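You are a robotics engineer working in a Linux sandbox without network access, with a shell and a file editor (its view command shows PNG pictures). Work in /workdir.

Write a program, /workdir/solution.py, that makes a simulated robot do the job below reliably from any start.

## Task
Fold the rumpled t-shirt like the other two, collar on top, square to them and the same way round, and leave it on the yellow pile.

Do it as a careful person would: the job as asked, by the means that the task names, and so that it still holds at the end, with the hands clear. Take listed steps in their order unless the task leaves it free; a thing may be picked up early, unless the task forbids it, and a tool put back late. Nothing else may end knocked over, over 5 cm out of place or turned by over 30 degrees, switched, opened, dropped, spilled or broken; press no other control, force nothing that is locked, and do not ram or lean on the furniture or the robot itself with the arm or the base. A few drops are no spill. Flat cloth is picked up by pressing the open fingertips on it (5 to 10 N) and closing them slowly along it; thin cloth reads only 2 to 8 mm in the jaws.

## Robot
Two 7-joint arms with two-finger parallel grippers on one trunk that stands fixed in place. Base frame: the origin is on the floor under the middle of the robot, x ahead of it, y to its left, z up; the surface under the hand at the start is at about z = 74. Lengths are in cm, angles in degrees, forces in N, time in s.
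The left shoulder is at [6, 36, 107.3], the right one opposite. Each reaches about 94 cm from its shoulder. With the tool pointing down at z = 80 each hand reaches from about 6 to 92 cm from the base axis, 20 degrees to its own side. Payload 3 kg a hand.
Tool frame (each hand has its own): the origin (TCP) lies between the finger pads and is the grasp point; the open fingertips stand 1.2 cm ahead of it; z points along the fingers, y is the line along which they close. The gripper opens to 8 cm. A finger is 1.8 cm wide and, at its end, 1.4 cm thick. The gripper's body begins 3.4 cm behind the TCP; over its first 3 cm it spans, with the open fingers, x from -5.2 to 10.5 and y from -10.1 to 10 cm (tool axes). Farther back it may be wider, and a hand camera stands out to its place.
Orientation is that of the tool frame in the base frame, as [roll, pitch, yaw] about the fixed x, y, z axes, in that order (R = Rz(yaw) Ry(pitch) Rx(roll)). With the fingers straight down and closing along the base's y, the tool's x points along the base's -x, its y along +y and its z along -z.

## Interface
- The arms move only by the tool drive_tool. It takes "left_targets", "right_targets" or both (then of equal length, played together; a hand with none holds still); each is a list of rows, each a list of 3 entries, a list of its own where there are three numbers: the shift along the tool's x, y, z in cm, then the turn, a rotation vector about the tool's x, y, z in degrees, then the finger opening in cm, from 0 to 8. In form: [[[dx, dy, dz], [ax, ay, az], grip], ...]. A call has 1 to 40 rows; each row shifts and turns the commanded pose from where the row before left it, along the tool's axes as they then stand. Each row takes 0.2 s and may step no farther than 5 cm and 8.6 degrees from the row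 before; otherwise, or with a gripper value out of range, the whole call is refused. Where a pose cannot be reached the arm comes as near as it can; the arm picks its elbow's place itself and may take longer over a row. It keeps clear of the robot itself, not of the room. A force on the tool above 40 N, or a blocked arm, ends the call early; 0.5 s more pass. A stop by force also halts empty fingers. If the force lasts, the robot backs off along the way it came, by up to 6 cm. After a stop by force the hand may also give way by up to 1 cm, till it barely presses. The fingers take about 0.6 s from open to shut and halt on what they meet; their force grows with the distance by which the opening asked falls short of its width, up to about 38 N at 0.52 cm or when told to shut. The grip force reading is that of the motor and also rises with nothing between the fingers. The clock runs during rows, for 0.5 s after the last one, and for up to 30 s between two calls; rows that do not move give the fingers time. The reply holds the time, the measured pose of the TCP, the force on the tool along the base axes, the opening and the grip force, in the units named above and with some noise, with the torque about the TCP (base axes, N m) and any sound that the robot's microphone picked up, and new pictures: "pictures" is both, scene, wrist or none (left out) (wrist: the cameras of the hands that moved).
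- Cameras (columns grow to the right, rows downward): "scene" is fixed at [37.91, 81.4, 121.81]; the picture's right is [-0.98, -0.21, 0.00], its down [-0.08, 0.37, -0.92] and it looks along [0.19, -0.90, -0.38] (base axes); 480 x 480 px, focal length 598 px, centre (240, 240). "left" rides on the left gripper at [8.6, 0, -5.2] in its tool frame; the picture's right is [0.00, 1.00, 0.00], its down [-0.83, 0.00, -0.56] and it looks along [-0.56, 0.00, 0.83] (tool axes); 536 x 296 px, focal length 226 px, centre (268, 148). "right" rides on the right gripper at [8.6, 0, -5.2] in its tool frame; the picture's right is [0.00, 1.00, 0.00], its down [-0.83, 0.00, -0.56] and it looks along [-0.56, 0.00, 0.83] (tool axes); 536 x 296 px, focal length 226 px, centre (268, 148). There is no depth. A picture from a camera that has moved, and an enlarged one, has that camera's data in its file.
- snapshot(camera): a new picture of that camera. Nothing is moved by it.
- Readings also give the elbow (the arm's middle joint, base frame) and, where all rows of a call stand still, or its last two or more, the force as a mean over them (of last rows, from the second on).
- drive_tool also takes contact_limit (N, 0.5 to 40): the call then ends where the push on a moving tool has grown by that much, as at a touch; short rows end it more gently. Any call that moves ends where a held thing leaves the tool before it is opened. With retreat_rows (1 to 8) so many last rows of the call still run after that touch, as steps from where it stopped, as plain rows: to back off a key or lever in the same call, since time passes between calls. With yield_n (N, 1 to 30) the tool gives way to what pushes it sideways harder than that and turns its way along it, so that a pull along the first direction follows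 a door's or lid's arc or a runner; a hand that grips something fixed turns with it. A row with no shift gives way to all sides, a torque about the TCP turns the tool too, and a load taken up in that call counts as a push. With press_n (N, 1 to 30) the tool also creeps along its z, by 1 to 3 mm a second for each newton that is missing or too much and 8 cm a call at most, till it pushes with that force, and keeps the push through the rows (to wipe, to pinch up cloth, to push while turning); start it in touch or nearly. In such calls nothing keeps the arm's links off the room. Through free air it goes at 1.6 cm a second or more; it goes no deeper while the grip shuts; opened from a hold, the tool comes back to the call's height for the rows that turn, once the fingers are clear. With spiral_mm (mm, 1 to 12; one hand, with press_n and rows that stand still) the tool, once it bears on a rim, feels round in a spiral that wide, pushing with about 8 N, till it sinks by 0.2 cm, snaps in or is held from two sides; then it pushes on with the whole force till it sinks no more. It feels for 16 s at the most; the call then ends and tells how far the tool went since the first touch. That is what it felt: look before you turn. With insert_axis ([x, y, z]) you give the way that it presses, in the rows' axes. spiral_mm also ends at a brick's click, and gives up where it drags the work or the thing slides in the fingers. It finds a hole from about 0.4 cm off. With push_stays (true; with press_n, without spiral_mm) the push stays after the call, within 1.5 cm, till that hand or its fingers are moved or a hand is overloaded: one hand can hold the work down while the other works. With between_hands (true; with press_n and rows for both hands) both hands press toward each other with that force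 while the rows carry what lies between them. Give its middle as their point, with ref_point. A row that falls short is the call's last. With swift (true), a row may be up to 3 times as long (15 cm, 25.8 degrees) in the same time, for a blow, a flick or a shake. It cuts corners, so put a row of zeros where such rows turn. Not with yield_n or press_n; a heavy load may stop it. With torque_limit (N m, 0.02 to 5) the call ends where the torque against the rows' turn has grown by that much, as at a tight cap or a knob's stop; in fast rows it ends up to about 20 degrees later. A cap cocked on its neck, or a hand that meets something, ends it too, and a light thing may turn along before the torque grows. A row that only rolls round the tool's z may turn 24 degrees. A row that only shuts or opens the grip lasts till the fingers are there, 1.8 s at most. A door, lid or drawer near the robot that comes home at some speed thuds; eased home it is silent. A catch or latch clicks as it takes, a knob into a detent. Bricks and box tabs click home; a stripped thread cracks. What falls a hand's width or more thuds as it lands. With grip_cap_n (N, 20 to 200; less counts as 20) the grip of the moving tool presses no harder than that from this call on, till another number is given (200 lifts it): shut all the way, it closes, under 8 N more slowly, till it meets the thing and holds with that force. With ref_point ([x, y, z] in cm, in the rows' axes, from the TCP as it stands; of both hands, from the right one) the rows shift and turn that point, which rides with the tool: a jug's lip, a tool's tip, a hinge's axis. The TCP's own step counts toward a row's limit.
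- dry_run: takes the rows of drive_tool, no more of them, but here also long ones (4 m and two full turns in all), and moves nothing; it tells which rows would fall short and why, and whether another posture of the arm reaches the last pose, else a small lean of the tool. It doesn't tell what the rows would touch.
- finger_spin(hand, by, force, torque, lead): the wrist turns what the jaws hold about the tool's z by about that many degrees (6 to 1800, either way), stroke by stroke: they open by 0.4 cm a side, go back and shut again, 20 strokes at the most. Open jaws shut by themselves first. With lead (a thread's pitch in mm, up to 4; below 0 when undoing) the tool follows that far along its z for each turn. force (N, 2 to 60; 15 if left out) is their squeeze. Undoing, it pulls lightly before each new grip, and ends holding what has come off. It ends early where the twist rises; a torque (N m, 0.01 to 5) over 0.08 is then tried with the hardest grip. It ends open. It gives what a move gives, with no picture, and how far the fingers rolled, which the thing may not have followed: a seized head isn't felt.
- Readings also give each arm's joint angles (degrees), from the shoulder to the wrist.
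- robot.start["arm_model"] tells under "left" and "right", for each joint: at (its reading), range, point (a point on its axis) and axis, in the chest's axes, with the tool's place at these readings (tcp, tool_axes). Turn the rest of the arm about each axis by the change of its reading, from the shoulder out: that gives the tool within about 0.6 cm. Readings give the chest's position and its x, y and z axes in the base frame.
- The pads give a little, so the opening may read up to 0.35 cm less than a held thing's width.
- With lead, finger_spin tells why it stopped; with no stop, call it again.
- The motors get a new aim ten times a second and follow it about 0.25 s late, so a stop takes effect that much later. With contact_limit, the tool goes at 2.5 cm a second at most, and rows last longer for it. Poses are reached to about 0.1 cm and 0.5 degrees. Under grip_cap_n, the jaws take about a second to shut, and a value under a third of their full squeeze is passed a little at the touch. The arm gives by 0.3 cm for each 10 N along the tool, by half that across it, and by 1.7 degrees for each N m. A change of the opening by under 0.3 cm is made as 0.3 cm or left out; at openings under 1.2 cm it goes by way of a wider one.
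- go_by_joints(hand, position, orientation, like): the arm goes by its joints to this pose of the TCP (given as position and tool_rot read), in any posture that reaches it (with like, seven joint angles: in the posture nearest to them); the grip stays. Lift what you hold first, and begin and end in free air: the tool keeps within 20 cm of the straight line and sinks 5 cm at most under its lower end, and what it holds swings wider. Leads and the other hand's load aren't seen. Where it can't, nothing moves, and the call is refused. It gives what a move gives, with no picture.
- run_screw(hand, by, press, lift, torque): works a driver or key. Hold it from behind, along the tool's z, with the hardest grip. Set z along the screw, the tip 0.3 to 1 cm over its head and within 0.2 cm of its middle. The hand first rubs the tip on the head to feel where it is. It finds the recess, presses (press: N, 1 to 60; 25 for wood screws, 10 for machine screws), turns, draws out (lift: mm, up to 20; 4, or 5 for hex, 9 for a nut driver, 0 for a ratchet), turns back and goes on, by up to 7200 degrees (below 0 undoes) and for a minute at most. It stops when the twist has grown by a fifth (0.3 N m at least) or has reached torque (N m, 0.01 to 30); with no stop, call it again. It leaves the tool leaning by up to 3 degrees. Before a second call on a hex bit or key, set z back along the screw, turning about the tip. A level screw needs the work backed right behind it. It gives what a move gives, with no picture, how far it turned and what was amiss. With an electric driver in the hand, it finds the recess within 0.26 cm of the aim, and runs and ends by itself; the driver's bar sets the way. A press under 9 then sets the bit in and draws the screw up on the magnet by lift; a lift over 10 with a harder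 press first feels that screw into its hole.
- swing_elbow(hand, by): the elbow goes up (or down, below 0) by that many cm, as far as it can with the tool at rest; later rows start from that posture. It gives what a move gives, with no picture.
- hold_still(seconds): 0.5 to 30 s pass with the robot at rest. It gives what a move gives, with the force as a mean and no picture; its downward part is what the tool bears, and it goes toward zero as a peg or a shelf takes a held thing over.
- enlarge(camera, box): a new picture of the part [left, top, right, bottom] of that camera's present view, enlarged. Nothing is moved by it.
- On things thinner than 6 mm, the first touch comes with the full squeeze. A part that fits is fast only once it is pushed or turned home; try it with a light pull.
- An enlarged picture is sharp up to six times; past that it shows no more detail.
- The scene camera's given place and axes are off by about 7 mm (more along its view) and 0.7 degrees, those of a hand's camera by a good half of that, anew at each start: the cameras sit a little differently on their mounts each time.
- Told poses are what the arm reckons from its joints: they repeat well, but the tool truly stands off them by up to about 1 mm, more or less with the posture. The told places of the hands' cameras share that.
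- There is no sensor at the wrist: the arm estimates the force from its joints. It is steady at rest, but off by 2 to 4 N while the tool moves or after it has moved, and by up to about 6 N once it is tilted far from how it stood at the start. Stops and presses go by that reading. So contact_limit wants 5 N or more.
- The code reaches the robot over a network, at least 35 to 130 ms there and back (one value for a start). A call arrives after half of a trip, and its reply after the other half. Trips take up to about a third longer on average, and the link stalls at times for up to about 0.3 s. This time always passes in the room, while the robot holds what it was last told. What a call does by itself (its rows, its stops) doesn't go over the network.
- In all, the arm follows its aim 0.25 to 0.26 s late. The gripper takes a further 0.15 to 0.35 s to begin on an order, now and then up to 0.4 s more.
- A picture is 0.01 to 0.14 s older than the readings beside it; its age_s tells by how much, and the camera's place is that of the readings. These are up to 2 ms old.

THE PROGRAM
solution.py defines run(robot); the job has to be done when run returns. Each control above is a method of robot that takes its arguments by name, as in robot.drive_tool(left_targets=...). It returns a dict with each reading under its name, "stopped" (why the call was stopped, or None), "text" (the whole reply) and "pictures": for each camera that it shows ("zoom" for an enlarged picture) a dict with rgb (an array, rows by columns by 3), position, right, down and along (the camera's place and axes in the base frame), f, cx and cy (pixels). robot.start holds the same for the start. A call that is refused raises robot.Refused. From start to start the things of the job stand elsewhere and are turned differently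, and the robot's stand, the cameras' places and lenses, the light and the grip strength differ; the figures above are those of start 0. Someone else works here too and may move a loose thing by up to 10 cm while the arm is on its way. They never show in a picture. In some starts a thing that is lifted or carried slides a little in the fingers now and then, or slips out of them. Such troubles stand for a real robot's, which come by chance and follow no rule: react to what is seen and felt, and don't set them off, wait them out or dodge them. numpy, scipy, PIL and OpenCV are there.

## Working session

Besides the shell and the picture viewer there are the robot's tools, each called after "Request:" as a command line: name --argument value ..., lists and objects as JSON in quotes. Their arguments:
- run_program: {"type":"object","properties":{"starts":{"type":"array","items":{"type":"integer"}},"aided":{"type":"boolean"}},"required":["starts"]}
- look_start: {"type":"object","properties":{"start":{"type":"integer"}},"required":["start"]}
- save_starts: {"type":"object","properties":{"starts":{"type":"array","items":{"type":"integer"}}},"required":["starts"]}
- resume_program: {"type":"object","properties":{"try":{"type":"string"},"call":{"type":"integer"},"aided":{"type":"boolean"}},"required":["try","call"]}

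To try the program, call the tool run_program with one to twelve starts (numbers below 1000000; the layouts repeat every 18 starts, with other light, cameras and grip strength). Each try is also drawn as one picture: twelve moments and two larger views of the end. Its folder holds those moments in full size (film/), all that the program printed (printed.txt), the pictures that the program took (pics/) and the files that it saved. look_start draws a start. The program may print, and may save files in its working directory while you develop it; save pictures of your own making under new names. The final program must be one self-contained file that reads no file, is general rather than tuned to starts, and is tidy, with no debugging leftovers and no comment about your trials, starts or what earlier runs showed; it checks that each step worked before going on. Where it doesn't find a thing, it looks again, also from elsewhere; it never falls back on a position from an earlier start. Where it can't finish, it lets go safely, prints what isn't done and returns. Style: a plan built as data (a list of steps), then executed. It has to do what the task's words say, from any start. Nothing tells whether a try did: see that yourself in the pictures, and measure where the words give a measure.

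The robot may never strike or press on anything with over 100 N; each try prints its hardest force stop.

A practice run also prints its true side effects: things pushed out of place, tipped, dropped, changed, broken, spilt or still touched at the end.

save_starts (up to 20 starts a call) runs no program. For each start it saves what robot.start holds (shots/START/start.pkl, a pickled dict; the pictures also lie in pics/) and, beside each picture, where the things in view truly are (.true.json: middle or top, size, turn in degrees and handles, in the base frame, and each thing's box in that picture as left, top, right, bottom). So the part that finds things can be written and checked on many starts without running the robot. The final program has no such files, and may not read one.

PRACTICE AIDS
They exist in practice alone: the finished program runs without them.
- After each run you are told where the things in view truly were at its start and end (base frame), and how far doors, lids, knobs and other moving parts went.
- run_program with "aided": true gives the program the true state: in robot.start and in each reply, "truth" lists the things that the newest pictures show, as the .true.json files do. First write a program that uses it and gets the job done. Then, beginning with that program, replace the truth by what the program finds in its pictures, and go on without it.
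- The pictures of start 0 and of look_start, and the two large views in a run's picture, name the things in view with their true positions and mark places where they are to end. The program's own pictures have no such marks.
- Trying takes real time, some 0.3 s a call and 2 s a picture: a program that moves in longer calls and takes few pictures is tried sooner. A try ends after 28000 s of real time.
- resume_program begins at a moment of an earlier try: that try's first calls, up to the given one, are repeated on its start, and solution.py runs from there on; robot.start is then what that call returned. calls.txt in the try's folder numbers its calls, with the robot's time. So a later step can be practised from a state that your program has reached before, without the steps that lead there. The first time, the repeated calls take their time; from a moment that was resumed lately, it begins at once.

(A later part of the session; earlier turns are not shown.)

```bash
cd /workdir && sed -n 420,710p src/c_job.py
```

```text
        def place(hand, along):
            return frame.world((along, mirror * beside[hand])), facing - 90 * SIDE[hand]

        first = -5 if turn else max(-8, 26 - frame.origin[0])
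        self.swing({h: (*place(h, first), drops[h] + 4) for h in HANDS})
        arms.go(**{h: [carrying(h, *place(h, along), height)
                       for along, height in ((first + 2, drops[h] - 1), (drops[h] - 7, 5), (drops[h], 1.5))] for h in HANDS})
        self.middle = frame.world((np.ptp(PATTERN @ up) / 2, mirror * np.mean(list(beside.values()))))
        self.check_hold(*HANDS)
        self.let_go(*HANDS, sweep=frame.axes[0] * 2.5)

    def swing(self, goals, speed=32.0, splay=0):
        """Lifts the hands to {hand: (point, yaw, height)}, turning them round each other."""
        arms = self.arms
        starts = {h: (arms.position(h)[:2], yaw_of(h, arms.position(h), arms.rotation(h)), arms.position(h)[2] - TABLE) for h in HANDS}
        ends = []
        for holds in (starts, goals):
            line = holds["left"][0] - holds["right"][0]
            ends.append(vec(holds["right"][0] + line / 2, wrap(bearing(line) - 90), norm(line)))
        paths = {h: [] for h in HANDS}
        for share, rise in ((0.08, 0.3), (0.3, 0.6), (0.55, 0.8), (0.8, 0.95), (1, 1)):
            x, y, turn, gap = ends[0] + (ends[1] - ends[0]) * share
            for h in HANDS:
                point = vec(x, y) + heading(turn + 90) * gap / 2 * SIDE[h]
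                yaw = starts[h][1] + (goals[h][1] - starts[h][1]) * share
                paths[h].append(carrying(h, point, yaw, starts[h][2] + (goals[h][2] - starts[h][2]) * rise, heading(yaw) * splay))
        arms.go(speed=speed, spin=70.0, **paths)
        arms.raise_elbows()
        self.check_hold(*HANDS)

    # ---- folding

    def fold_over(self, held, line, height, raised=None):
        """Carries what the fingers hold at {hand: point} in an arc over a line, along the x of the line's frame."""
        arms, paths = self.arms, {h: [] for h in held}
        for hand, point in held.items():
            behind, beside = line.local(point)
            yaw = yaw_of(hand, arms.position(hand), arms.rotation(hand))
            for angle in np.linspace(105 if hand == raised else 30, 180, 7):
                cos, sin = heading(angle)
                lean = line.axes[0] * (-32 - 14 * cos) * (hand == raised) + heading(yaw) * WIDE_SPLAY * (raised is None)
                paths[hand].append(carrying(hand, line.world((behind * cos - angle / 180, beside)), yaw, height - 0.85 * behind * sin, lean))
        arms.go(speed=16.0, **paths)
        self.check_hold(*held)

    def fold_side(self, side, line, height, slack):
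        """Folds one side over a line.  The hand from across takes the sleeve and raises it out of the other arm's way,
        then that takes the hem corner."""
        arms, sight = self.arms, self.sight
        points = self.shirt.local(sight.points[sight.grid.sample(sight.clearance, sight.points) > 0.3]) * (1, side)
        hem = np.percentile(points[(points[:, 1] > 10) & (points[:, 0] < 8), 0], 1) + 1.8
        sleeve = points[(points[:, 0] > 24) & (self.shirt.world(points * (1, side))[:, 0] > self.near + 2.5)]
        cuff = sleeve[np.argmax(sleeve[:, 1]), 0] - 0.3
        hem, cuff = (self.shirt.world((u, side * points[np.abs(points[:, 0] - u) < 0.3, 1].max())) for u in (hem, cuff))
        near, far = HANDS[::side]
        ahead, way = wrap(self.shirt.angle - 180), line.axes[0]
        log("fold side", side, hem, cuff)  #D
        wait = vec(57, cuff[1] + 35 * SIDE[far], TABLE + 18), tool(-100 * SIDE[far]), 4.0
        arms.travel(**{far: wait})
        grip = self.aim(near, cuff, way, ahead)
        held = self.pinch_edges({near: grip}, 2.5)[near] + slack * way
        behind, beside = line.local(held)
        arms.go(speed=16.0, **{near: [carrying(near, line.world((behind * share, beside)), ahead, -behind * rise, -way * lean)
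                                      for share, rise, lean in ((0.8, 0.35, 10), (0.05, 0.65, 32))]})
        corner = self.pinch_edges({far: self.aim(far, hem, way, ahead - 180 * SIDE[far])}, 2.5, corner=True)[far]
        self.fold_over({near: held, far: corner}, line, 1.5, raised=near)
        self.let_go(far, sweep=3 * way)
        arms.travel(**{far: wait})
        arms.move(**{near: carrying(near, line.world((-behind - 1, beside)), ahead, height)})
        self.let_go(near, sweep=3 * way)

    def fold_first_side(self):
        self.first = 1 if self.shirt.local(self.pile.origin)[1] > 0 else -1
        self.half_width = self.pile_size[1] / 2 + 0.1
        line = Frame(self.shirt.world((0, self.first * (self.half_width - BULGE))), self.shirt.angle - 90 * self.first)
        self.fold_side(self.first, line, 1.9, 1.2)

    def check_first_side(self):
        """Checks that the first fold is straight, and draws the line for the second one parallel to it."""
        self.sight = self.overview()
        u, v = (self.shirt.local(self.sight.points) * (1, self.first)).T
        along = np.arange(3, 34, 3)
        excess = np.array([v[np.abs(u - a) < 1].max(initial=0) for a in along]) - self.half_width
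        slope, start = np.polyfit(along, excess, 1)
        log("first fold", excess, "other side", v[(u > 3) & (u < 20)].min(initial=0))  #D
        if np.abs(excess).max() > 2.2 or np.abs(excess - start - slope * along).max() > 1.2:
            raise Undone("the first side is not folded straight")
        if v[u < 20].min() > -12 or v.min() > -15.5:
            raise Undone("the other side no longer lies spread out")
        offset = BULGE - self.half_width + (start + slope * along[-1]) / 2
        self.line = Frame(self.shirt.world((along[-1], self.first * offset)), self.shirt.angle + self.first * (90 + bearing((1, slope))))

    def fold_second_side(self):
        self.fold_side(-self.first, self.line, 2.5, 0.2)

    def measure(self, thickness, shortest, longest, slack):
        """Checks the size of the folded shirt and that its sides are straight; its frame gets the middle of the far end."""
        sight = self.overview(thickness, 40)
        frame, size = rectangle(sight.points)
        if abs(frame.axes[0][0]) < 0.7:
            frame, size = Frame(frame.origin, wrap(2 * (frame.angle + 90)) / 2), size[::-1]
        points = frame.local(sight.points)
        rows = [points[np.abs(points[:, 0] - u) < 0.5, 1] for u in np.arange(size[0] / 2 - 2, 4 - size[0] / 2, -1.5)]
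        sides = np.array([(row.min(), row.max()) for row in rows])
        right, left = np.median(sides, 0)
        end = np.percentile(points[np.abs(points[:, 1]) < 8, 0], 99.7)
        self.folded, self.width = Frame(frame.world((end, (left + right) / 2)), frame.angle), left - right
        log("measure", frame.angle, size, "width", left - right, "sides", (sides - (right, left)).min(0), (sides - (right, left)).max(0))  #D
        if abs(self.width - self.pile_size[1]) > 2 or np.abs(sides - (right, left)).max() > slack:
            raise Undone("the sides are not folded straight")
        if not min(shortest, self.folded.origin[0] - self.near - 3) < size[0] < longest:
            raise Undone("the folded shirt has not the right length")

    def check_strip(self):
        self.measure(0.6, NECK[0] - 2.5, NECK[0] + 5, 2.5)

    def corner_grips(self, end, width):
        """Grips on the two corners of the far end of the folded shirt."""
        return {h: self.aim(h, end.world((0, SIDE[h] * (width / 2 - 0.3 - CORNER))), -end.axes[0], end.angle - 90 * SIDE[h]) for h in HANDS}

    def fold_in_half(self):
        """Folds the hem over to the collar."""
        held = self.pinch_edges(self.corner_grips(self.folded, self.width), 3.0, 4.4, 2.0, corner=True, dip=True, spare=1.8)
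        line = Frame(self.folded.world((self.pile_size[0] - NECK[0], 0)), self.folded.angle + 180)
        self.middle = line.world((8, 0))
        self.fold_over(held, line, 2.8)
        self.let_go(*HANDS, sweep=3.5 * line.axes[0], lean=20)

    def check_packet(self):
        self.measure(1.5, self.pile_size[0] - 2, self.pile_size[0] + 3, 1.6)

    # ---- stacking

    def reaches_pile(self, shift):
        """Whether both hands could lay the shirt on the pile, were that shifted to its left."""
        half = self.pile_size[0] / 2
        return all(norm(self.pile.world((along, shift + SIDE[h] * self.width * 0.42)) - shoulder(h)[:2]) < reach
                   for h in HANDS for along, reach in ((half - 0.5, HIGH_REACH), (2 - half, LOW_REACH)))

    def slide_pile(self, goal, tilt):
        """Pushes the pile toward a point with the open fingers low on one of its sides."""
        arms, pile = self.arms, self.pile
        hand, way = "right" if pile.origin[1] < 0 else "left", pile.axes[1] * np.sign(pile.local(goal)[1])

        def pose(middle, back, height):
            return *fingers_at(middle - way * (self.pile_size[1] / 2 + 0.8 + back), height, tool(bearing(-way), -tilt)), OPEN

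        self.withdraw({hand: pose(pile.origin, 4, 18), OTHER[hand]: self.aside(OTHER[hand])})
        arms.go(**{hand: pose(pile.origin, 4, 0.7)})
        arms.move(options={"contact_limit": 15}, **{hand: [pose(pile.origin, 0, 0.7), pose(goal, 0, 0.7)]})
        pile.origin = goal + (arms.position(hand) - pose(goal, 0, 0.7)[0])[:2]
        arms.go(**{hand: [pose(pile.origin, 4, 1.2), pose(pile.origin, 5, 14)]})

    def fetch_pile(self):
        """Slides the pile toward the middle if it lies beyond the reach of one hand."""
        for _ in range(3):
            self.find_pile()
            shifts = [shift for shift in self.away * np.arange(0, 32, 0.5) if self.reaches_pile(shift)]
            if 0 in shifts:
                return
            if shifts:
                self.pile_home = self.pile.origin if self.pile_home is None else self.pile_home
                self.slide_pile(self.pile.world((0, shifts[0] + 1.5 * self.away)), 0)
        raise Setback("the hands cannot lay the shirt the way that the pile lies")

    def pile_is_away(self):
        return self.pile_home is not None and norm(self.pile.origin - self.pile_home) > 3.2

    def return_pile(self):
        """Slides a pile that was fetched back to where it lay; the hand leans so as to clear the shirt on top."""
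        if not self.pile_is_away():
            return
        self.slide_pile(self.pile_home, 30)
        frame, size = rectangle(self.look_at_pile(PILE_TOP + 2)[1])
        log("SHOW #%d" % _N[0], "returned", frame.origin - self.pile_home, size - self.pile_size, frame.angle - self.pile.angle)  #D
        if (size - self.pile_size).max() > 3.5:
            raise Undone("the shirt has slipped on the pile")
        self.pile.origin = frame.origin
        if self.pile_is_away():
            raise Setback("the pile is not back in its place")

    def lay_on_pile(self):
        """Lifts the shirt by its fold, which turns it over, and draws it on to the pile from the collar end."""
        arms, pile, half = self.arms, self.pile, self.pile_size[0] / 2
        held = self.pinch_edges(self.corner_grips(self.folded, self.width), 3.3, 4.6, 3.0, corner=True, dip=True)
        gap, hanging = norm(held["left"] - held["right"]), PILE_TOP + 2 * half - 1.0

        def hold(hand, frame, along, height):
            return frame.world((along, SIDE[hand] * gap / 2)), frame.angle - 90 * SIDE[hand], height

        def both(frame, splay, stations):
            return {h: [carrying(h, *hold(h, frame, *station), -SIDE[h] * splay * frame.axes[1]) for station in stations] for h in HANDS}

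        start = Frame((held["left"] + held["right"]) / 2, self.folded.angle)
        arms.go(**both(start, WIDE_SPLAY, [(-2, 10), (-4, hanging + 3.8)]))
        self.was_over_pile = True
        self.swing({h: hold(h, pile, half - 0.5, hanging + 4) for h in HANDS}, 24.0, WIDE_SPLAY)
        arms.call("snapshot", camera="scene"); log("PEEK #%d" % _N[0], "hang")  #D
        stations = [(half - 0.5, hanging + 0.5), (half - 3, hanging - 2.5), (6.5 - half, PILE_TOP + 6), (2.6 - half, PILE_TOP + 2.4)]
        for splay in WIDE_SPLAY + vec(0, 8, 16):
            stopped = arms.move(speed=15.0, **both(pile, splay, stations))
            if not stopped:
                break
            x, y, z = np.mean([arms.fingertips(h) for h in HANDS], 0)
            stations = [(pile.local((x, y))[0], z - TABLE), *(station for station in stations[:-1] if station[1] < z - TABLE), stations[-1]]
        else:
            raise Setback("the hands did not get over the pile: " + stopped)
        self.check_hold(*HANDS)
        self.let_go(*HANDS, opening=4.6, sweep=-2.5 * pile.axes[0])

    def inspect(self):
        """Looks from over both sides whether the shirt lies square on the pile, with its collar showing."""
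        views, faults = [], []
        for side in (1, -1):
            view, points = self.look_at_pile(PILE_TOP + 2, 8 * side)
            views.append(view)
            u, v = (self.pile.local(points) * (1, side)).T
            flank = np.array([v[np.abs(u - a) < 0.5].max(initial=0) for a in np.arange(-10, 11)]) - self.pile_size[1] / 2
            gap_across = np.median(flank) + self.pile_size[1] - self.width
            faults += [flank.max() - 2.2, np.ptp(np.percentile(flank, [50, 100])) - 1.3, gap_across - 2.2,
                       -u[v > 0].min() - self.pile_size[0] / 2 - 2.3]
        collar = find_collar(views, self.pile, PILE_TOP + 2.5)
        log("SHOW #%d" % _N[0], "end", "faults", np.array(faults), collar, self.collar, top_height(views, self.pile))  #D
        if collar is None or top_height(views, self.pile) < PILE_TOP + 0.7:
            raise Undone("the shirt does not lie on the pile with its collar on top")
        along, beside = collar - self.collar
        if max(faults) > 0 or not -1.0 < along < 2.5 or abs(beside) > 2.2:
            raise Undone("the shirt does not lie square on the pile")


# (what is to be done, how, the step to go on from if it does not work out)
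PLAN = [
    ("find the shirt and the pile", Job.survey, Job.survey),
    ("spread the shirt", Job.spread, Job.survey),
    ("lay it flat, face down", Job.lay_flat, Job.lay_flat),
    ("fold one side in", Job.fold_first_side, Job.lay_flat),
    ("check that fold", Job.check_first_side, Job.check_first_side),
    ("fold the other side in", Job.fold_second_side, Job.check_first_side),
    ("check the width", Job.check_strip, Job.check_strip),
    ("fold it in half", Job.fold_in_half, Job.check_strip),
    ("check the size", Job.check_packet, Job.check_packet),
    ("have the pile within reach", Job.fetch_pile, Job.check_packet),
    ("lay the shirt on the pile", Job.lay_on_pile, Job.check_packet),
    ("check how it lies", Job.inspect, Job.inspect),
    ("have the pile in its place", Job.return_pile, Job.return_pile),
]
SETBACKS = 20     # the job is given up after so many setbacks
PATIENCE = 1500   # or at a setback later than this many seconds


def attempt(job, action):
    """Runs a step and returns what went wrong, if anything did."""
    try:
        action(job)
    except Setback as setback:
        return setback
    except (ValueError, IndexError):
        log(traceback.format_exc())  #D
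        return Undone("a picture did not show the shape that was looked for")
    return None


def run(robot):
    job, actions = Job(robot), [action for _, action, _ in PLAN]
    index = setbacks = 0
    while index < len(PLAN):
        name, action, again = PLAN[index]
        log("STEP", name, "#%d" % _N[0], job.arms.state["clock"])  #D
        if job.arms.state["clock"] > PAR["until"] + 130 * (index >= 3): return print("time")  #D
        setback = attempt(job, action)
        if not setback:
            index += 1
            continue
        print(f"Could not {name}: {setback}.")
        log("SETBACK", "#%d" % _N[0], repr(setback))  #D
        attempt(job, Job.put_down)
        setbacks += 1
        if setbacks > SETBACKS or job.arms.state["clock"] > PATIENCE:
            attempt(job, Job.return_pile)
            print(f"Not done: {'; '.join(step[0] for step in PLAN[index:])}.")
            return
        index = 0 if isinstance(setback, Undone) else actions.index(again)
    print("The shirt lies folded on the pile.")
```

```bash
cd /workdir && cat src/b_vision.py src/b_wshape.py src/b_xholds.py
```

```text
# ---------------------------------------------------------------- pictures

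class Grid:
    """A map of a horizontal rectangle; its rows run along x, its columns along y."""

    def __init__(self, low, high, cell=0.2):
        self.low, self.cell = vec(low), cell
        axes = [np.arange(a, b, cell) for a, b in zip(low, high)]
        self.xy = np.stack(np.meshgrid(*axes, indexing="ij"), -1)
        self.shape = self.xy.shape[:2]

    def index(self, points):
        return (np.asarray(points) - self.low) / self.cell

    def fill(self, polygon):
        mask = np.zeros(self.shape, np.uint8)
        cv2.fillPoly(mask, [np.round(self.index(polygon)[:, ::-1] * 16).astype(np.int32)], 1, shift=4)
        return mask > 0

    def sample(self, image, points):
        return ndimage.map_coordinates(image, np.moveaxis(self.index(points), -1, 0), order=1, mode="nearest")

    def depth(self, mask):
        """Signed distance from the outline of a mask, positive inside."""
        inside = ndimage.distance_transform_edt(mask)
        outside = ndimage.distance_transform_edt(~mask)
        return np.where(mask, inside - 0.5, 0.5 - outside) * self.cell

    def blobs(self, mask, least=15.0):
        """Connected parts of a mask, the largest first."""
        labels, count = ndimage.label(mask)
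        areas = np.bincount(labels.ravel())[1:] * self.cell ** 2
        return [labels == i + 1 for i in np.argsort(-areas) if areas[i] >= least]

    def outline(self, mask):
        contours, _ = cv2.findContours(mask.astype(np.uint8), cv2.RETR_EXTERNAL, cv2.CHAIN_APPROX_NONE)
        return max(contours, key=len)[:, 0, ::-1] * self.cell + self.low


class View:
    """A picture of a hand's camera."""

    def __init__(self, picture):
        self.rgb = np.asarray(picture["rgb"], np.float32)
        self.origin = vec(picture["position"])
        self.axes = np.array([picture["right"], picture["down"], picture["along"]], float)
        self.focal = picture["f"]
        self.centre = vec(picture["cx"], picture["cy"]) - 0.5

    def project(self, points):
        local = (points - self.origin) @ self.axes.T
        return local[..., :2] / np.maximum(local[..., 2:], 1e-3) * self.focal + self.centre

    def rectify(self, places, height):
        """The colours of an array of places at that height, and which of them the open fingers leave in view."""
        pixels = self.project(np.dstack([places, np.full(places.shape[:2], height)])).astype(np.float32)
        rgb = cv2.remap(self.rgb, pixels[..., 0], pixels[..., 1], cv2.INTER_LINEAR, borderMode=cv2.BORDER_REPLICATE)
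        right, down = np.moveaxis((pixels - self.centre) / self.focal, -1, 0)
        seen = np.all((pixels >= 1) & (pixels <= vec(self.rgb.shape[1::-1]) - 2), -1)
        return rgb, seen & ~((down > 0.27) & (np.abs(right) > 0.33) & (np.abs(right) < 0.1 + 1.8 * down))


class Sight:
    """The shirt on a map of the table; cells that are hidden or off the table may be cloth or not."""

    def __init__(self, view, grid, rgb, mask, seen):
        self.view, self.grid, self.rgb, self.mask = view, grid, rgb, mask
        self.points = grid.xy[mask]
        self.depths = grid.depth(mask)
        self.room = grid.depth(mask | ~seen)
        self.clearance = grid.depth(seen)
        outline = grid.outline(mask)
        self.outline = outline[self.in_view(outline)]

    def in_view(self, points):
        return self.grid.sample(self.clearance, points) > 0.7

    def depth(self, points):
        return self.grid.sample(self.depths, np.atleast_2d(points))


def yellowness(rgb):
    """How much blue is lacking; shade hardly changes it."""
    smooth = cv2.GaussianBlur(rgb, (0, 0), 0.7) + 4
    return np.log(smooth[..., 1] / smooth[..., 2])


def cloth_mask(rgb, valid):
    """Yellow cloth with the paint spots on it, told from the bare table by its colour."""
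    score = yellowness(rgb)
    if valid.sum() < 100:
        return np.zeros_like(valid)
    bare = np.percentile(score[valid], 12)
    strong = valid & (score > bare + 0.4)
    if strong.sum() < 30:
        return np.zeros_like(valid)
    plain = valid & (score < bare + 0.2)
    mask = valid & (score > np.median(score[plain]) * 0.58 + np.median(score[strong]) * 0.42)
    return ndimage.binary_opening(ndimage.binary_fill_holes(mask), iterations=1)


def table_edges(views):
    """The near, right and left edge of the table under the cloth, as long, straight and sharp steps in brightness."""
    grid = Grid((16, -125), (80, 95), 0.4)
    xs, ys = grid.xy[:, 0, 0], grid.xy[0, :, 1]
    along, sideways, cloths, seens = [], [], [], []
    for view in views:
        rgb, seen = view.rectify(grid.xy, TABLE)
        light = np.log(rgb.mean(2) + 8)
        cloths.append(seen & (yellowness(rgb) > np.median(yellowness(rgb)[seen]) + 0.35))
        seens.append(ndimage.binary_erosion(seen, iterations=4) & (grid.depth(cloths[-1]) < -3.5))
        for steps, image, seen in ((along, light, seens[-1]), (sideways, light.T, seens[-1].T)):
            slope = ndimage.gaussian_filter(image, (1, 4), order=(1, 0))
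            sharp = np.clip((slope - ndimage.median_filter(slope, (15, 1))) / 0.012, -1, 1) * seen
            steps.append(sharp * np.abs(sharp) * grid.cell)
    lengths = ndimage.maximum_filter1d(np.maximum(along, 0).sum(2), 3).sum(0) * (np.abs(xs - 39) < 18)
    near = xs[np.argmax(ndimage.uniform_filter1d(lengths, 3))]
    cloth = grid.xy[np.any(cloths, 0) & (grid.xy[..., 0] > near)]
    if lengths.max() < 80 or len(cloth) < 500:
        raise Setback("the table with the shirts was not seen")
    rows, inside = (xs > near + 1) & (xs < near + 30), np.median(cloth[:, 1])
    edges = []
    for side in (-1, 1):
        falls = (-side * np.array(sideways)[:, :, rows].sum(2)).max(0) * (side * (ys - inside) > 0)
        ends = ys[falls > 12] if falls.max() > 12 else ys[np.any(seens, 0)[rows].sum(0) > 15][[0, -1]]
        ends = ends[side * (ends - inside) > 0]
        edges.append(side * np.min(side * ends) + 0.5 * side)
    return near, edges[0], edges[1]


def rectangle(points):
    """The least rectangle round points: a frame in its middle, with x along its length and ahead, and its size."""
    middle, (a, b), angle = cv2.minAreaRect(np.float32(points))
    return Frame(middle, wrap(2 * (angle if a > b else angle + 90)) / 2), vec(max(a, b), min(a, b))


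def corners(size):
    return np.array([[1, 1], [-1, 1], [-1, -1], [1, -1]]) * size / 2


def tip_of(sight, direction, margin):
    """The most pointed place within a margin of the cloth's end in a direction, and the way from there into the cloth."""
    reach = sight.outline @ direction
    ends = sight.outline[reach > reach.max() - margin]
    around = np.linalg.norm(ends[:, None] - sight.points[::3], axis=2) < 10
    tip = ends[np.argmin(around.mean(1) - 0.0015 * ends @ direction)]
    return tip, unit(sight.points[np.linalg.norm(sight.points - tip, axis=1) < 4.5].mean(0) - tip)


def edge_near(view, point, way, height=0.4):
    """Where the cloth begins on the line through a point, in a close view."""
    steps, offsets = np.meshgrid(np.arange(-3.5, 5.05, 0.1), np.arange(-0.7, 0.75, 0.1))
    places = point + steps[..., None] * way + offsets[..., None] * across(way)
    score = np.median(yellowness(view.rectify(places, TABLE + height)[0]), 0)
    bare, cloth = np.percentile(score[:30], 15), np.percentile(score[-45:], 85)
    if cloth - bare < 0.25:
        raise Setback("the edge of the shirt is not where it was")
    inside = score > (cloth + bare) / 2
    return point + way * steps[0, np.argmin(np.cumsum(inside - 0.5))]


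def hanging_length(view, grip):
    """How far the cloth hangs below a grip, seen from the side."""
    sideways = vec(across(unit(grip[:2] - view.origin[:2])), 0)
    drops, shifts = np.meshgrid(np.arange(5, grip[2] - TABLE + 3, 0.25), np.arange(-14, 14, 0.25), indexing="ij")
    pixels = np.float32(view.project(grip + shifts[..., None] * sideways - drops[..., None] * vec(0, 0, 1)))
    rgb = cv2.remap(view.rgb, pixels[..., 0], pixels[..., 1], cv2.INTER_LINEAR)
    labels, count = ndimage.label(cloth_mask(rgb, rgb.sum(2) > 0))
    if not count:
        raise Setback("the shirt does not hang from the hand")
    return float(drops[labels == 1 + np.argmax(np.bincount(labels.ravel())[1:])].max())


def find_collar(views, frame, height):
    """The lowest point of the seam round a neck at the far end of a frame, in that frame; None if there is no such seam."""
    grid = Grid((-18, -16), (18, 16), 0.15)
    lows = Grid((-1, -6), (9, 6), 0.15).xy.reshape(-1, 1, 2)
    arc = vec(1, 0) - np.array([heading(angle) for angle in np.linspace(-65, 65, 40)])
    scores = []
    for view in views:
        rgb, seen = view.rectify(frame.world(grid.xy), TABLE + height)
        light = np.log(rgb[..., :2].mean(2) + 8)
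        dark = np.clip((cv2.GaussianBlur(light, (0, 0), 4) - cv2.GaussianBlur(light, (0, 0), 1.2)) / 0.02, -1, 1)
        dark *= grid.depth(cloth_mask(rgb, seen)) > 0.7
        scores += [grid.sample(dark, lows + radius * arc).mean(1) for radius in np.arange(4.6, 7.1, 0.3)]
    scores = np.max(scores, 0)
    log("collar", scores.max(), lows[np.argmax(scores), 0])  #D
    return lows[np.argmax(scores), 0] if scores.max() > 0.68 else None


def top_height(views, frame):
    """The height at which two views of the print in the middle of a frame agree best."""
    places, heights = frame.world(Grid((-8, -6), (3, 6), 0.15).xy), np.arange(1, 12, 0.25)
    return max(heights, key=lambda z: np.corrcoef([yellowness(view.rectify(places, TABLE + z)[0]).ravel() for view in views])[0, 1])

# ---------------------------------------------------------------- the shape of a t-shirt

# Half of the flat outline: (distance from the hem, distance from the middle line).
HEM, ARMPIT, CUFF_LOW, CUFF_HIGH, SHOULDER, NECK, NAPE = HALF = np.array(
    [[0, 16.1], [28.2, 15.0], [23.6, 20.0], [31.2, 25.4], [38.8, 14.6], [42.3, 5.3], [41.2, 0]])
MIDDLE = vec(22, 0)
MIRROR = vec(1, -1)
PATTERN = np.vstack([HALF, HALF[-2::-1] * MIRROR])
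PATTERN_GRID = Grid((-20, -45), (65, 45), 0.25)
PATTERN_DEPTH = PATTERN_GRID.depth(PATTERN_GRID.fill(PATTERN))


def densely(polygon, step=1.0):
    """Points along a closed polygon."""
    ends = np.roll(polygon, -1, 0)
    return np.vstack([np.linspace(a, b, int(np.ceil(norm(b - a) / step)), endpoint=False) for a, b in zip(polygon, ends)])


class Shape:
    """The pattern as it lies on the table: placed in a frame, the part to the right of a crease folded over."""

    def __init__(self, values):
        self.frame = Frame(values[:2], values[2])
        angle, offset = values[3:] if len(values) > 3 else (0, -80)
        self.crease = Frame(MIDDLE + heading(angle + 90) * offset, angle)

    def world(self, points):
        local = self.crease.local(points)
        return self.frame.world(self.crease.world(np.stack([local[..., 0], np.abs(local[..., 1])], -1)))

    def way(self, direction, flap):
        """Where a direction in one part of the pattern points on the table."""
        return (direction @ self.crease.axes.T * MIRROR ** flap) @ self.crease.axes @ self.frame.axes

    def flap(self, point):
        """0 for a point of the pattern that lies in the larger part, 1 for one that is folded over."""
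        return int(self.crease.local(point)[1] < 0)

    def layers(self, points):
        """How deep points of the table lie within each of the two parts."""
        local = self.crease.local(self.frame.local(points))
        return np.array([np.minimum(PATTERN_GRID.sample(PATTERN_DEPTH, self.crease.world(local * flip)), local[..., 1])
                         for flip in (1, MIRROR)])


def flat_guesses(grid, mask):
    """The places where the flat pattern overlaps best with a mask."""
    cells = Grid(grid.xy[mask].mean(0) - 48, grid.xy[mask].mean(0) + 48, 1.5)
    seen = np.float32(grid.sample(np.pad(mask[1:-1, 1:-1], 1).astype(float), cells.xy)) - 0.3
    patch = Grid((-36, -36), (36.1, 36.1), cells.cell)
    found = []
    for angle in range(0, 360, 6):
        turned = Frame((0, 0), angle)
        shape = np.float32(patch.fill(turned.world(PATTERN - MIDDLE)))
        _, score, _, (column, row) = cv2.minMaxLoc(cv2.matchTemplate(seen, shape, cv2.TM_CCORR))
        found.append((score / shape.sum(), vec(cells.xy[row, column] + 36 - turned.world(MIDDLE), angle)))
    return best_apart(found, 2, 3)


def folded_guesses(grid, mask, edge):
    """The creases along a straight side of a mask whose folded shapes overlap best with it."""
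    cells = Grid((-60, 0), (60, 55), 1.5)
    inner = PATTERN_GRID.xy[::4, ::4][PATTERN_DEPTH[::4, ::4] > 0]
    middle = edge.local(grid.xy[mask])[:, 0].mean()
    seen = grid.sample(np.pad(mask[1:-1, 1:-1], 1).astype(float), edge.world(cells.xy + vec(middle, 0) + 0.75)) > 0.5
    found = []
    for angle in range(0, 360, 4):
        turned = Frame(MIDDLE, angle).local(inner)
        for offset in np.arange(*np.percentile(turned[:, 1], [4, 52]), 1.5):
            shape = np.zeros(cells.shape, bool)
            shape[tuple(cells.index(np.c_[turned[:, 0], np.abs(turned[:, 1] - offset)]).astype(int).T)] = True
            shift = int(round(np.nonzero(shape)[0].mean() - np.nonzero(seen)[0].mean()))
            shape = np.roll(shape, -shift, 0)
            crease = Frame(MIDDLE + heading(angle + 90) * offset, angle)
            origin = edge.world(crease.local((0, 0)) + vec(middle - shift * cells.cell, 0))
            found.append(((shape & seen).sum() / (shape | seen).sum(), vec(origin, edge.angle - angle, angle, offset)))
    return best_apart(found, 3, 4)


def best_apart(found, index, count):
    """The best of some scored guesses whose angles differ."""
    chosen = []
    for _, guess in sorted(found, key=lambda f: -f[0]):
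        if len(chosen) < count and all(abs(wrap(guess[index] - other[index])) > 15 for other in chosen):
            chosen.append(guess)
    return chosen


def straight_sides(outline):
    """Frames along the longest straight sides of an outline, with the inside to their left."""
    hull = cv2.approxPolyDP(cv2.convexHull(np.float32(outline)), 1.2, True)[:, 0]
    sides = []
    for a, b in sorted(zip(hull, np.roll(hull, -1, 0)), key=lambda side: -norm(side[1] - side[0]))[:3]:
        if norm(b - a) > 24:
            inward = Frame(a, bearing(b - a)).local(outline)[:, 1].mean() > 0
            sides.append(Frame(a, bearing(b - a)) if inward else Frame(b, bearing(a - b)))
    return sides


def fit_shape(sight, guesses):
    """The shape that fits best, starting from some guesses; its match is the share of the outline that it explains."""
    grid, outline, rim = sight.grid, sight.outline[::4], densely(PATTERN)

    def misfit(values):
        shape = Shape(values)
        return np.r_[shape.layers(outline).max(0), np.minimum(grid.sample(sight.room, shape.world(rim)), 0)]

    fits = [optimize.least_squares(misfit, guess, loss="cauchy", f_scale=0.6, max_nfev=25, x_scale=[1, 1, 2, 2, 1][:len(guess)])
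            for guess in guesses]
    best = min(fits, key=lambda fit: fit.cost)
    shape = Shape(best.x)
    shape.match = float(np.mean(np.abs(best.fun[:len(outline)]) < 1.0))
    return shape


def find_shape(sight):
    """How the shirt lies: flat, or else folded over once."""
    flat = fit_shape(sight, flat_guesses(sight.grid, sight.mask))
    guesses = [guess for side in straight_sides(sight.outline) for guess in folded_guesses(sight.grid, sight.mask, side)]
    if flat.match > 0.72 or not guesses:
        return flat
    return max(flat, fit_shape(sight, guesses), key=lambda shape: shape.match)


def find_hem(sight):
    """The flat shape that ends at the hem, if the outline has a square end as wide as a shirt's body; else None."""
    points, found = sight.grid.xy[::2, ::2][sight.mask[::2, ::2]], []
    for angle in range(0, 360, 2):
        turned = Frame((0, 0), angle)
        u, v = turned.local(points).T
        end = np.percentile(u, 0.5)
        beside = v[u < end + 17]
        right, left = np.percentile(beside, [0.5, 99.5])
        if 26.5 < left - right < 35 and u.max() - end > 27:
            fill = len(beside) * (2 * sight.grid.cell) ** 2 / (17 * (left - right))
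            found.append((fill, *turned.world((end, (left + right) / 2)), angle))
    log("hem fill", max(found, default=[0])[0])  #D
    return Shape(max(found)[1:]) if found and max(found)[0] > 0.9 else None


def is_face_up(sight, shape):
    """Whether the print shows on the body of the shirt."""
    u, v = np.moveaxis(shape.frame.local(sight.grid.xy), -1, 0)
    score = yellowness(sight.rgb)[(np.abs(u - 16) < 9) & (np.abs(v) < 10) & (sight.depths > 2)]
    log("print", (score < np.median(score) * 0.6).sum() * sight.grid.cell ** 2)  #D
    return bool((score < np.median(score) * 0.6).sum() * sight.grid.cell ** 2 > 1.0)


def edge_agrees(sight, shape, points, tolerance=1.3):
    """The share of these points of the pattern's edge that lie on the outline, of those in view."""
    places = shape.world(points)
    places = places[sight.in_view(places)]
    return float(np.mean(np.abs(sight.depth(places)) < tolerance)) if len(places) else 1.0


def collar_tips(view, frame):
    """The two ends of the collar of a shirt that lies flat in a frame, in that frame."""
    grid = Grid((33, -13), (48, 13), 0.1)
    points = grid.xy[grid.blobs(cloth_mask(*view.rectify(frame.world(grid.xy), TABLE + 0.3)), 0)[0]]
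    return np.array([points[np.argmax(points @ (1, 0.15 * side))] for side in (1, -1)])


def is_flat(sight, shape):
    """Whether the body lies spread out, with something of both sleeves beside it."""
    rim = densely(PATTERN)
    hem, flanks = rim[rim[:, 0] < 0.1], rim[(rim[:, 0] > 0.1) & (rim[:, 0] < 21)]
    top = rim[(rim[:, 0] > 38) & (np.abs(rim[:, 1]) < 12)]
    u, v = shape.frame.local(sight.points).T
    sleeves = [np.sum((u > 18) & (v * side > 16.5)) * sight.grid.cell ** 2 for side in (1, -1)]
    agreement = [edge_agrees(sight, shape, part, slack) for part, slack in ((hem, 1.5), (flanks, 1.3), (top, 2.0))]
    log("flat?", np.array(agreement) * 100, np.array(sleeves))  #D
    return min(agreement) > 0.8 and min(sleeves) > 3

# ---------------------------------------------------------------- where to hold the shirt

# Pairs of points of the pattern from which it hangs flat: (direction that then points up, first holds, second holds).
ALONG_TOP = np.array([[30.8, 22.3], [32.3, 20.4], [33.8, 18.5], [35.0, 16.9], [36.2, 15.2], [37.2, 13.4], [37.9, 11.8],
                      [38.5, 10.2], [39.1, 8.6], [39.7, 7.0]])
ON_SLEEVE = np.array([[30.8, 22.3], [33.8, 18.5], [26.2, 19.8]])
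HEM_HOLD = vec(1.2, 14.1)
CORNER_HOLD = vec(2.0, 14.7)
BY_SIDE = [(vec(0, side), ON_SLEEVE * (1, side), [CORNER_HOLD * (1, side)]) for side in (1, -1)]
BY_SHOULDERS = [(vec(1, 0), ALONG_TOP, ALONG_TOP * MIRROR)]
JAWS = 3.6   # opening of the fingers for a pinch


class Holds:
    """Two points of the pattern, one for each hand, and where they lie on the table."""

    def __init__(self, shape, up, left, right):
        self.up = up
        self.sideways = across(up) * np.sign((left - right) @ across(up))
        self.points = {"left": left, "right": right}
        self.places = {h: shape.world(p) for h, p in self.points.items()}
        self.yaws = {h: bearing(shape.way(-self.sideways * SIDE[h], shape.flap(p))) for h, p in self.points.items()}
        self.ways = {h: shape.way(-up, shape.flap(p)) for h, p in self.points.items()}
        self.turn = wrap(bearing(self.places["left"] - self.places["right"]) - 90)

    def within_reach(self):
        return (abs(self.turn) < 104 and norm(self.places["left"] - self.places["right"]) > 19
                and all(pinching(h, self.places[h], self.yaws[h])[1] < 0.3 for h in HANDS))


def lies_free(sight, shape, point, up):
    """Whether the fingers find one flat piece of the shirt, and no other, at a point near the pattern's edge."""
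    fingers = shape.world(point + np.outer(np.linspace(-0.6, 0.6, 5) * JAWS, up))
    rim = densely(PATTERN)
    return (abs(shape.crease.local(point)[1]) > 3.5 and sight.in_view(fingers).all()
            and shape.layers(fingers)[1 - shape.flap(point)].max() < -0.3 and sight.depth(fingers[2])[0] > 0.3
            and edge_agrees(sight, shape, rim[np.linalg.norm(rim - point, axis=1) < 3.5], 1.6) > 0.6)


def free_holds(sight, shape, pairs):
    """The holds of these pairs that can be taken, the best first."""
    found = []
    for up, *lists in pairs:
        firsts, seconds = ([(rank, p) for rank, p in enumerate(points) if lies_free(sight, shape, p, up)] for points in lists)
        for (rank, first), (other_rank, second) in itertools.product(firsts, seconds):
            for holds in (Holds(shape, up, first, second), Holds(shape, up, second, first)):
                if holds.within_reach():
                    found.append((rank + other_rank + abs(holds.turn) / 20, holds))
    return [holds for _, holds in sorted(found, key=lambda f: f[0])]


def hem_holds(sight, shape):
    """The holds at the corners of the hem that can be taken, as its outline shows them."""
    u, v = shape.frame.local(sight.points).T
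    points = []
    for side in (1, -1):
        beside = side * (np.max(side * v[u < 5]) - 2.0)
        points.append(vec(u[np.abs(v - beside) < 0.5].min() + HEM_HOLD[0], beside))
    if not sight.in_view(shape.world(np.array(points) - vec(1.4, 0))).all():
        return []
    found = [Holds(shape, vec(-1, 0), *pair) for pair in (points, points[::-1])]
    return sorted((holds for holds in found if holds.within_reach()), key=lambda holds: abs(holds.turn))


def choose_holds(sight, hem, face_up):
    """The holds for laying the shirt out next, and whether it is to be laid crosswise, as it must to turn it round."""

    def ends_face_down(holds):
        """It does if the left hand holds the wearer's right side."""
        return face_up in (None, holds.sideways[1] > 0)

    by_hem = hem_holds(sight, hem) if hem else []
    for holds in filter(ends_face_down, by_hem):
        return holds, False
    shape = find_shape(sight)
    log("fit", shape.match, "crease", wrap(shape.crease.angle), shape.crease.local((22, 0))[1], "angle", wrap(shape.frame.angle))  #D
    by_shoulders, by_side = (free_holds(sight, shape, pairs) if shape.match > 0.55 else [] for pairs in (BY_SHOULDERS, BY_SIDE))
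    for holds in [*filter(ends_face_down, by_shoulders), *by_side]:
        return holds, False
    for holds in by_shoulders + by_hem:
        return holds, True
    raise Undone("the shirt offers no good hold")
```

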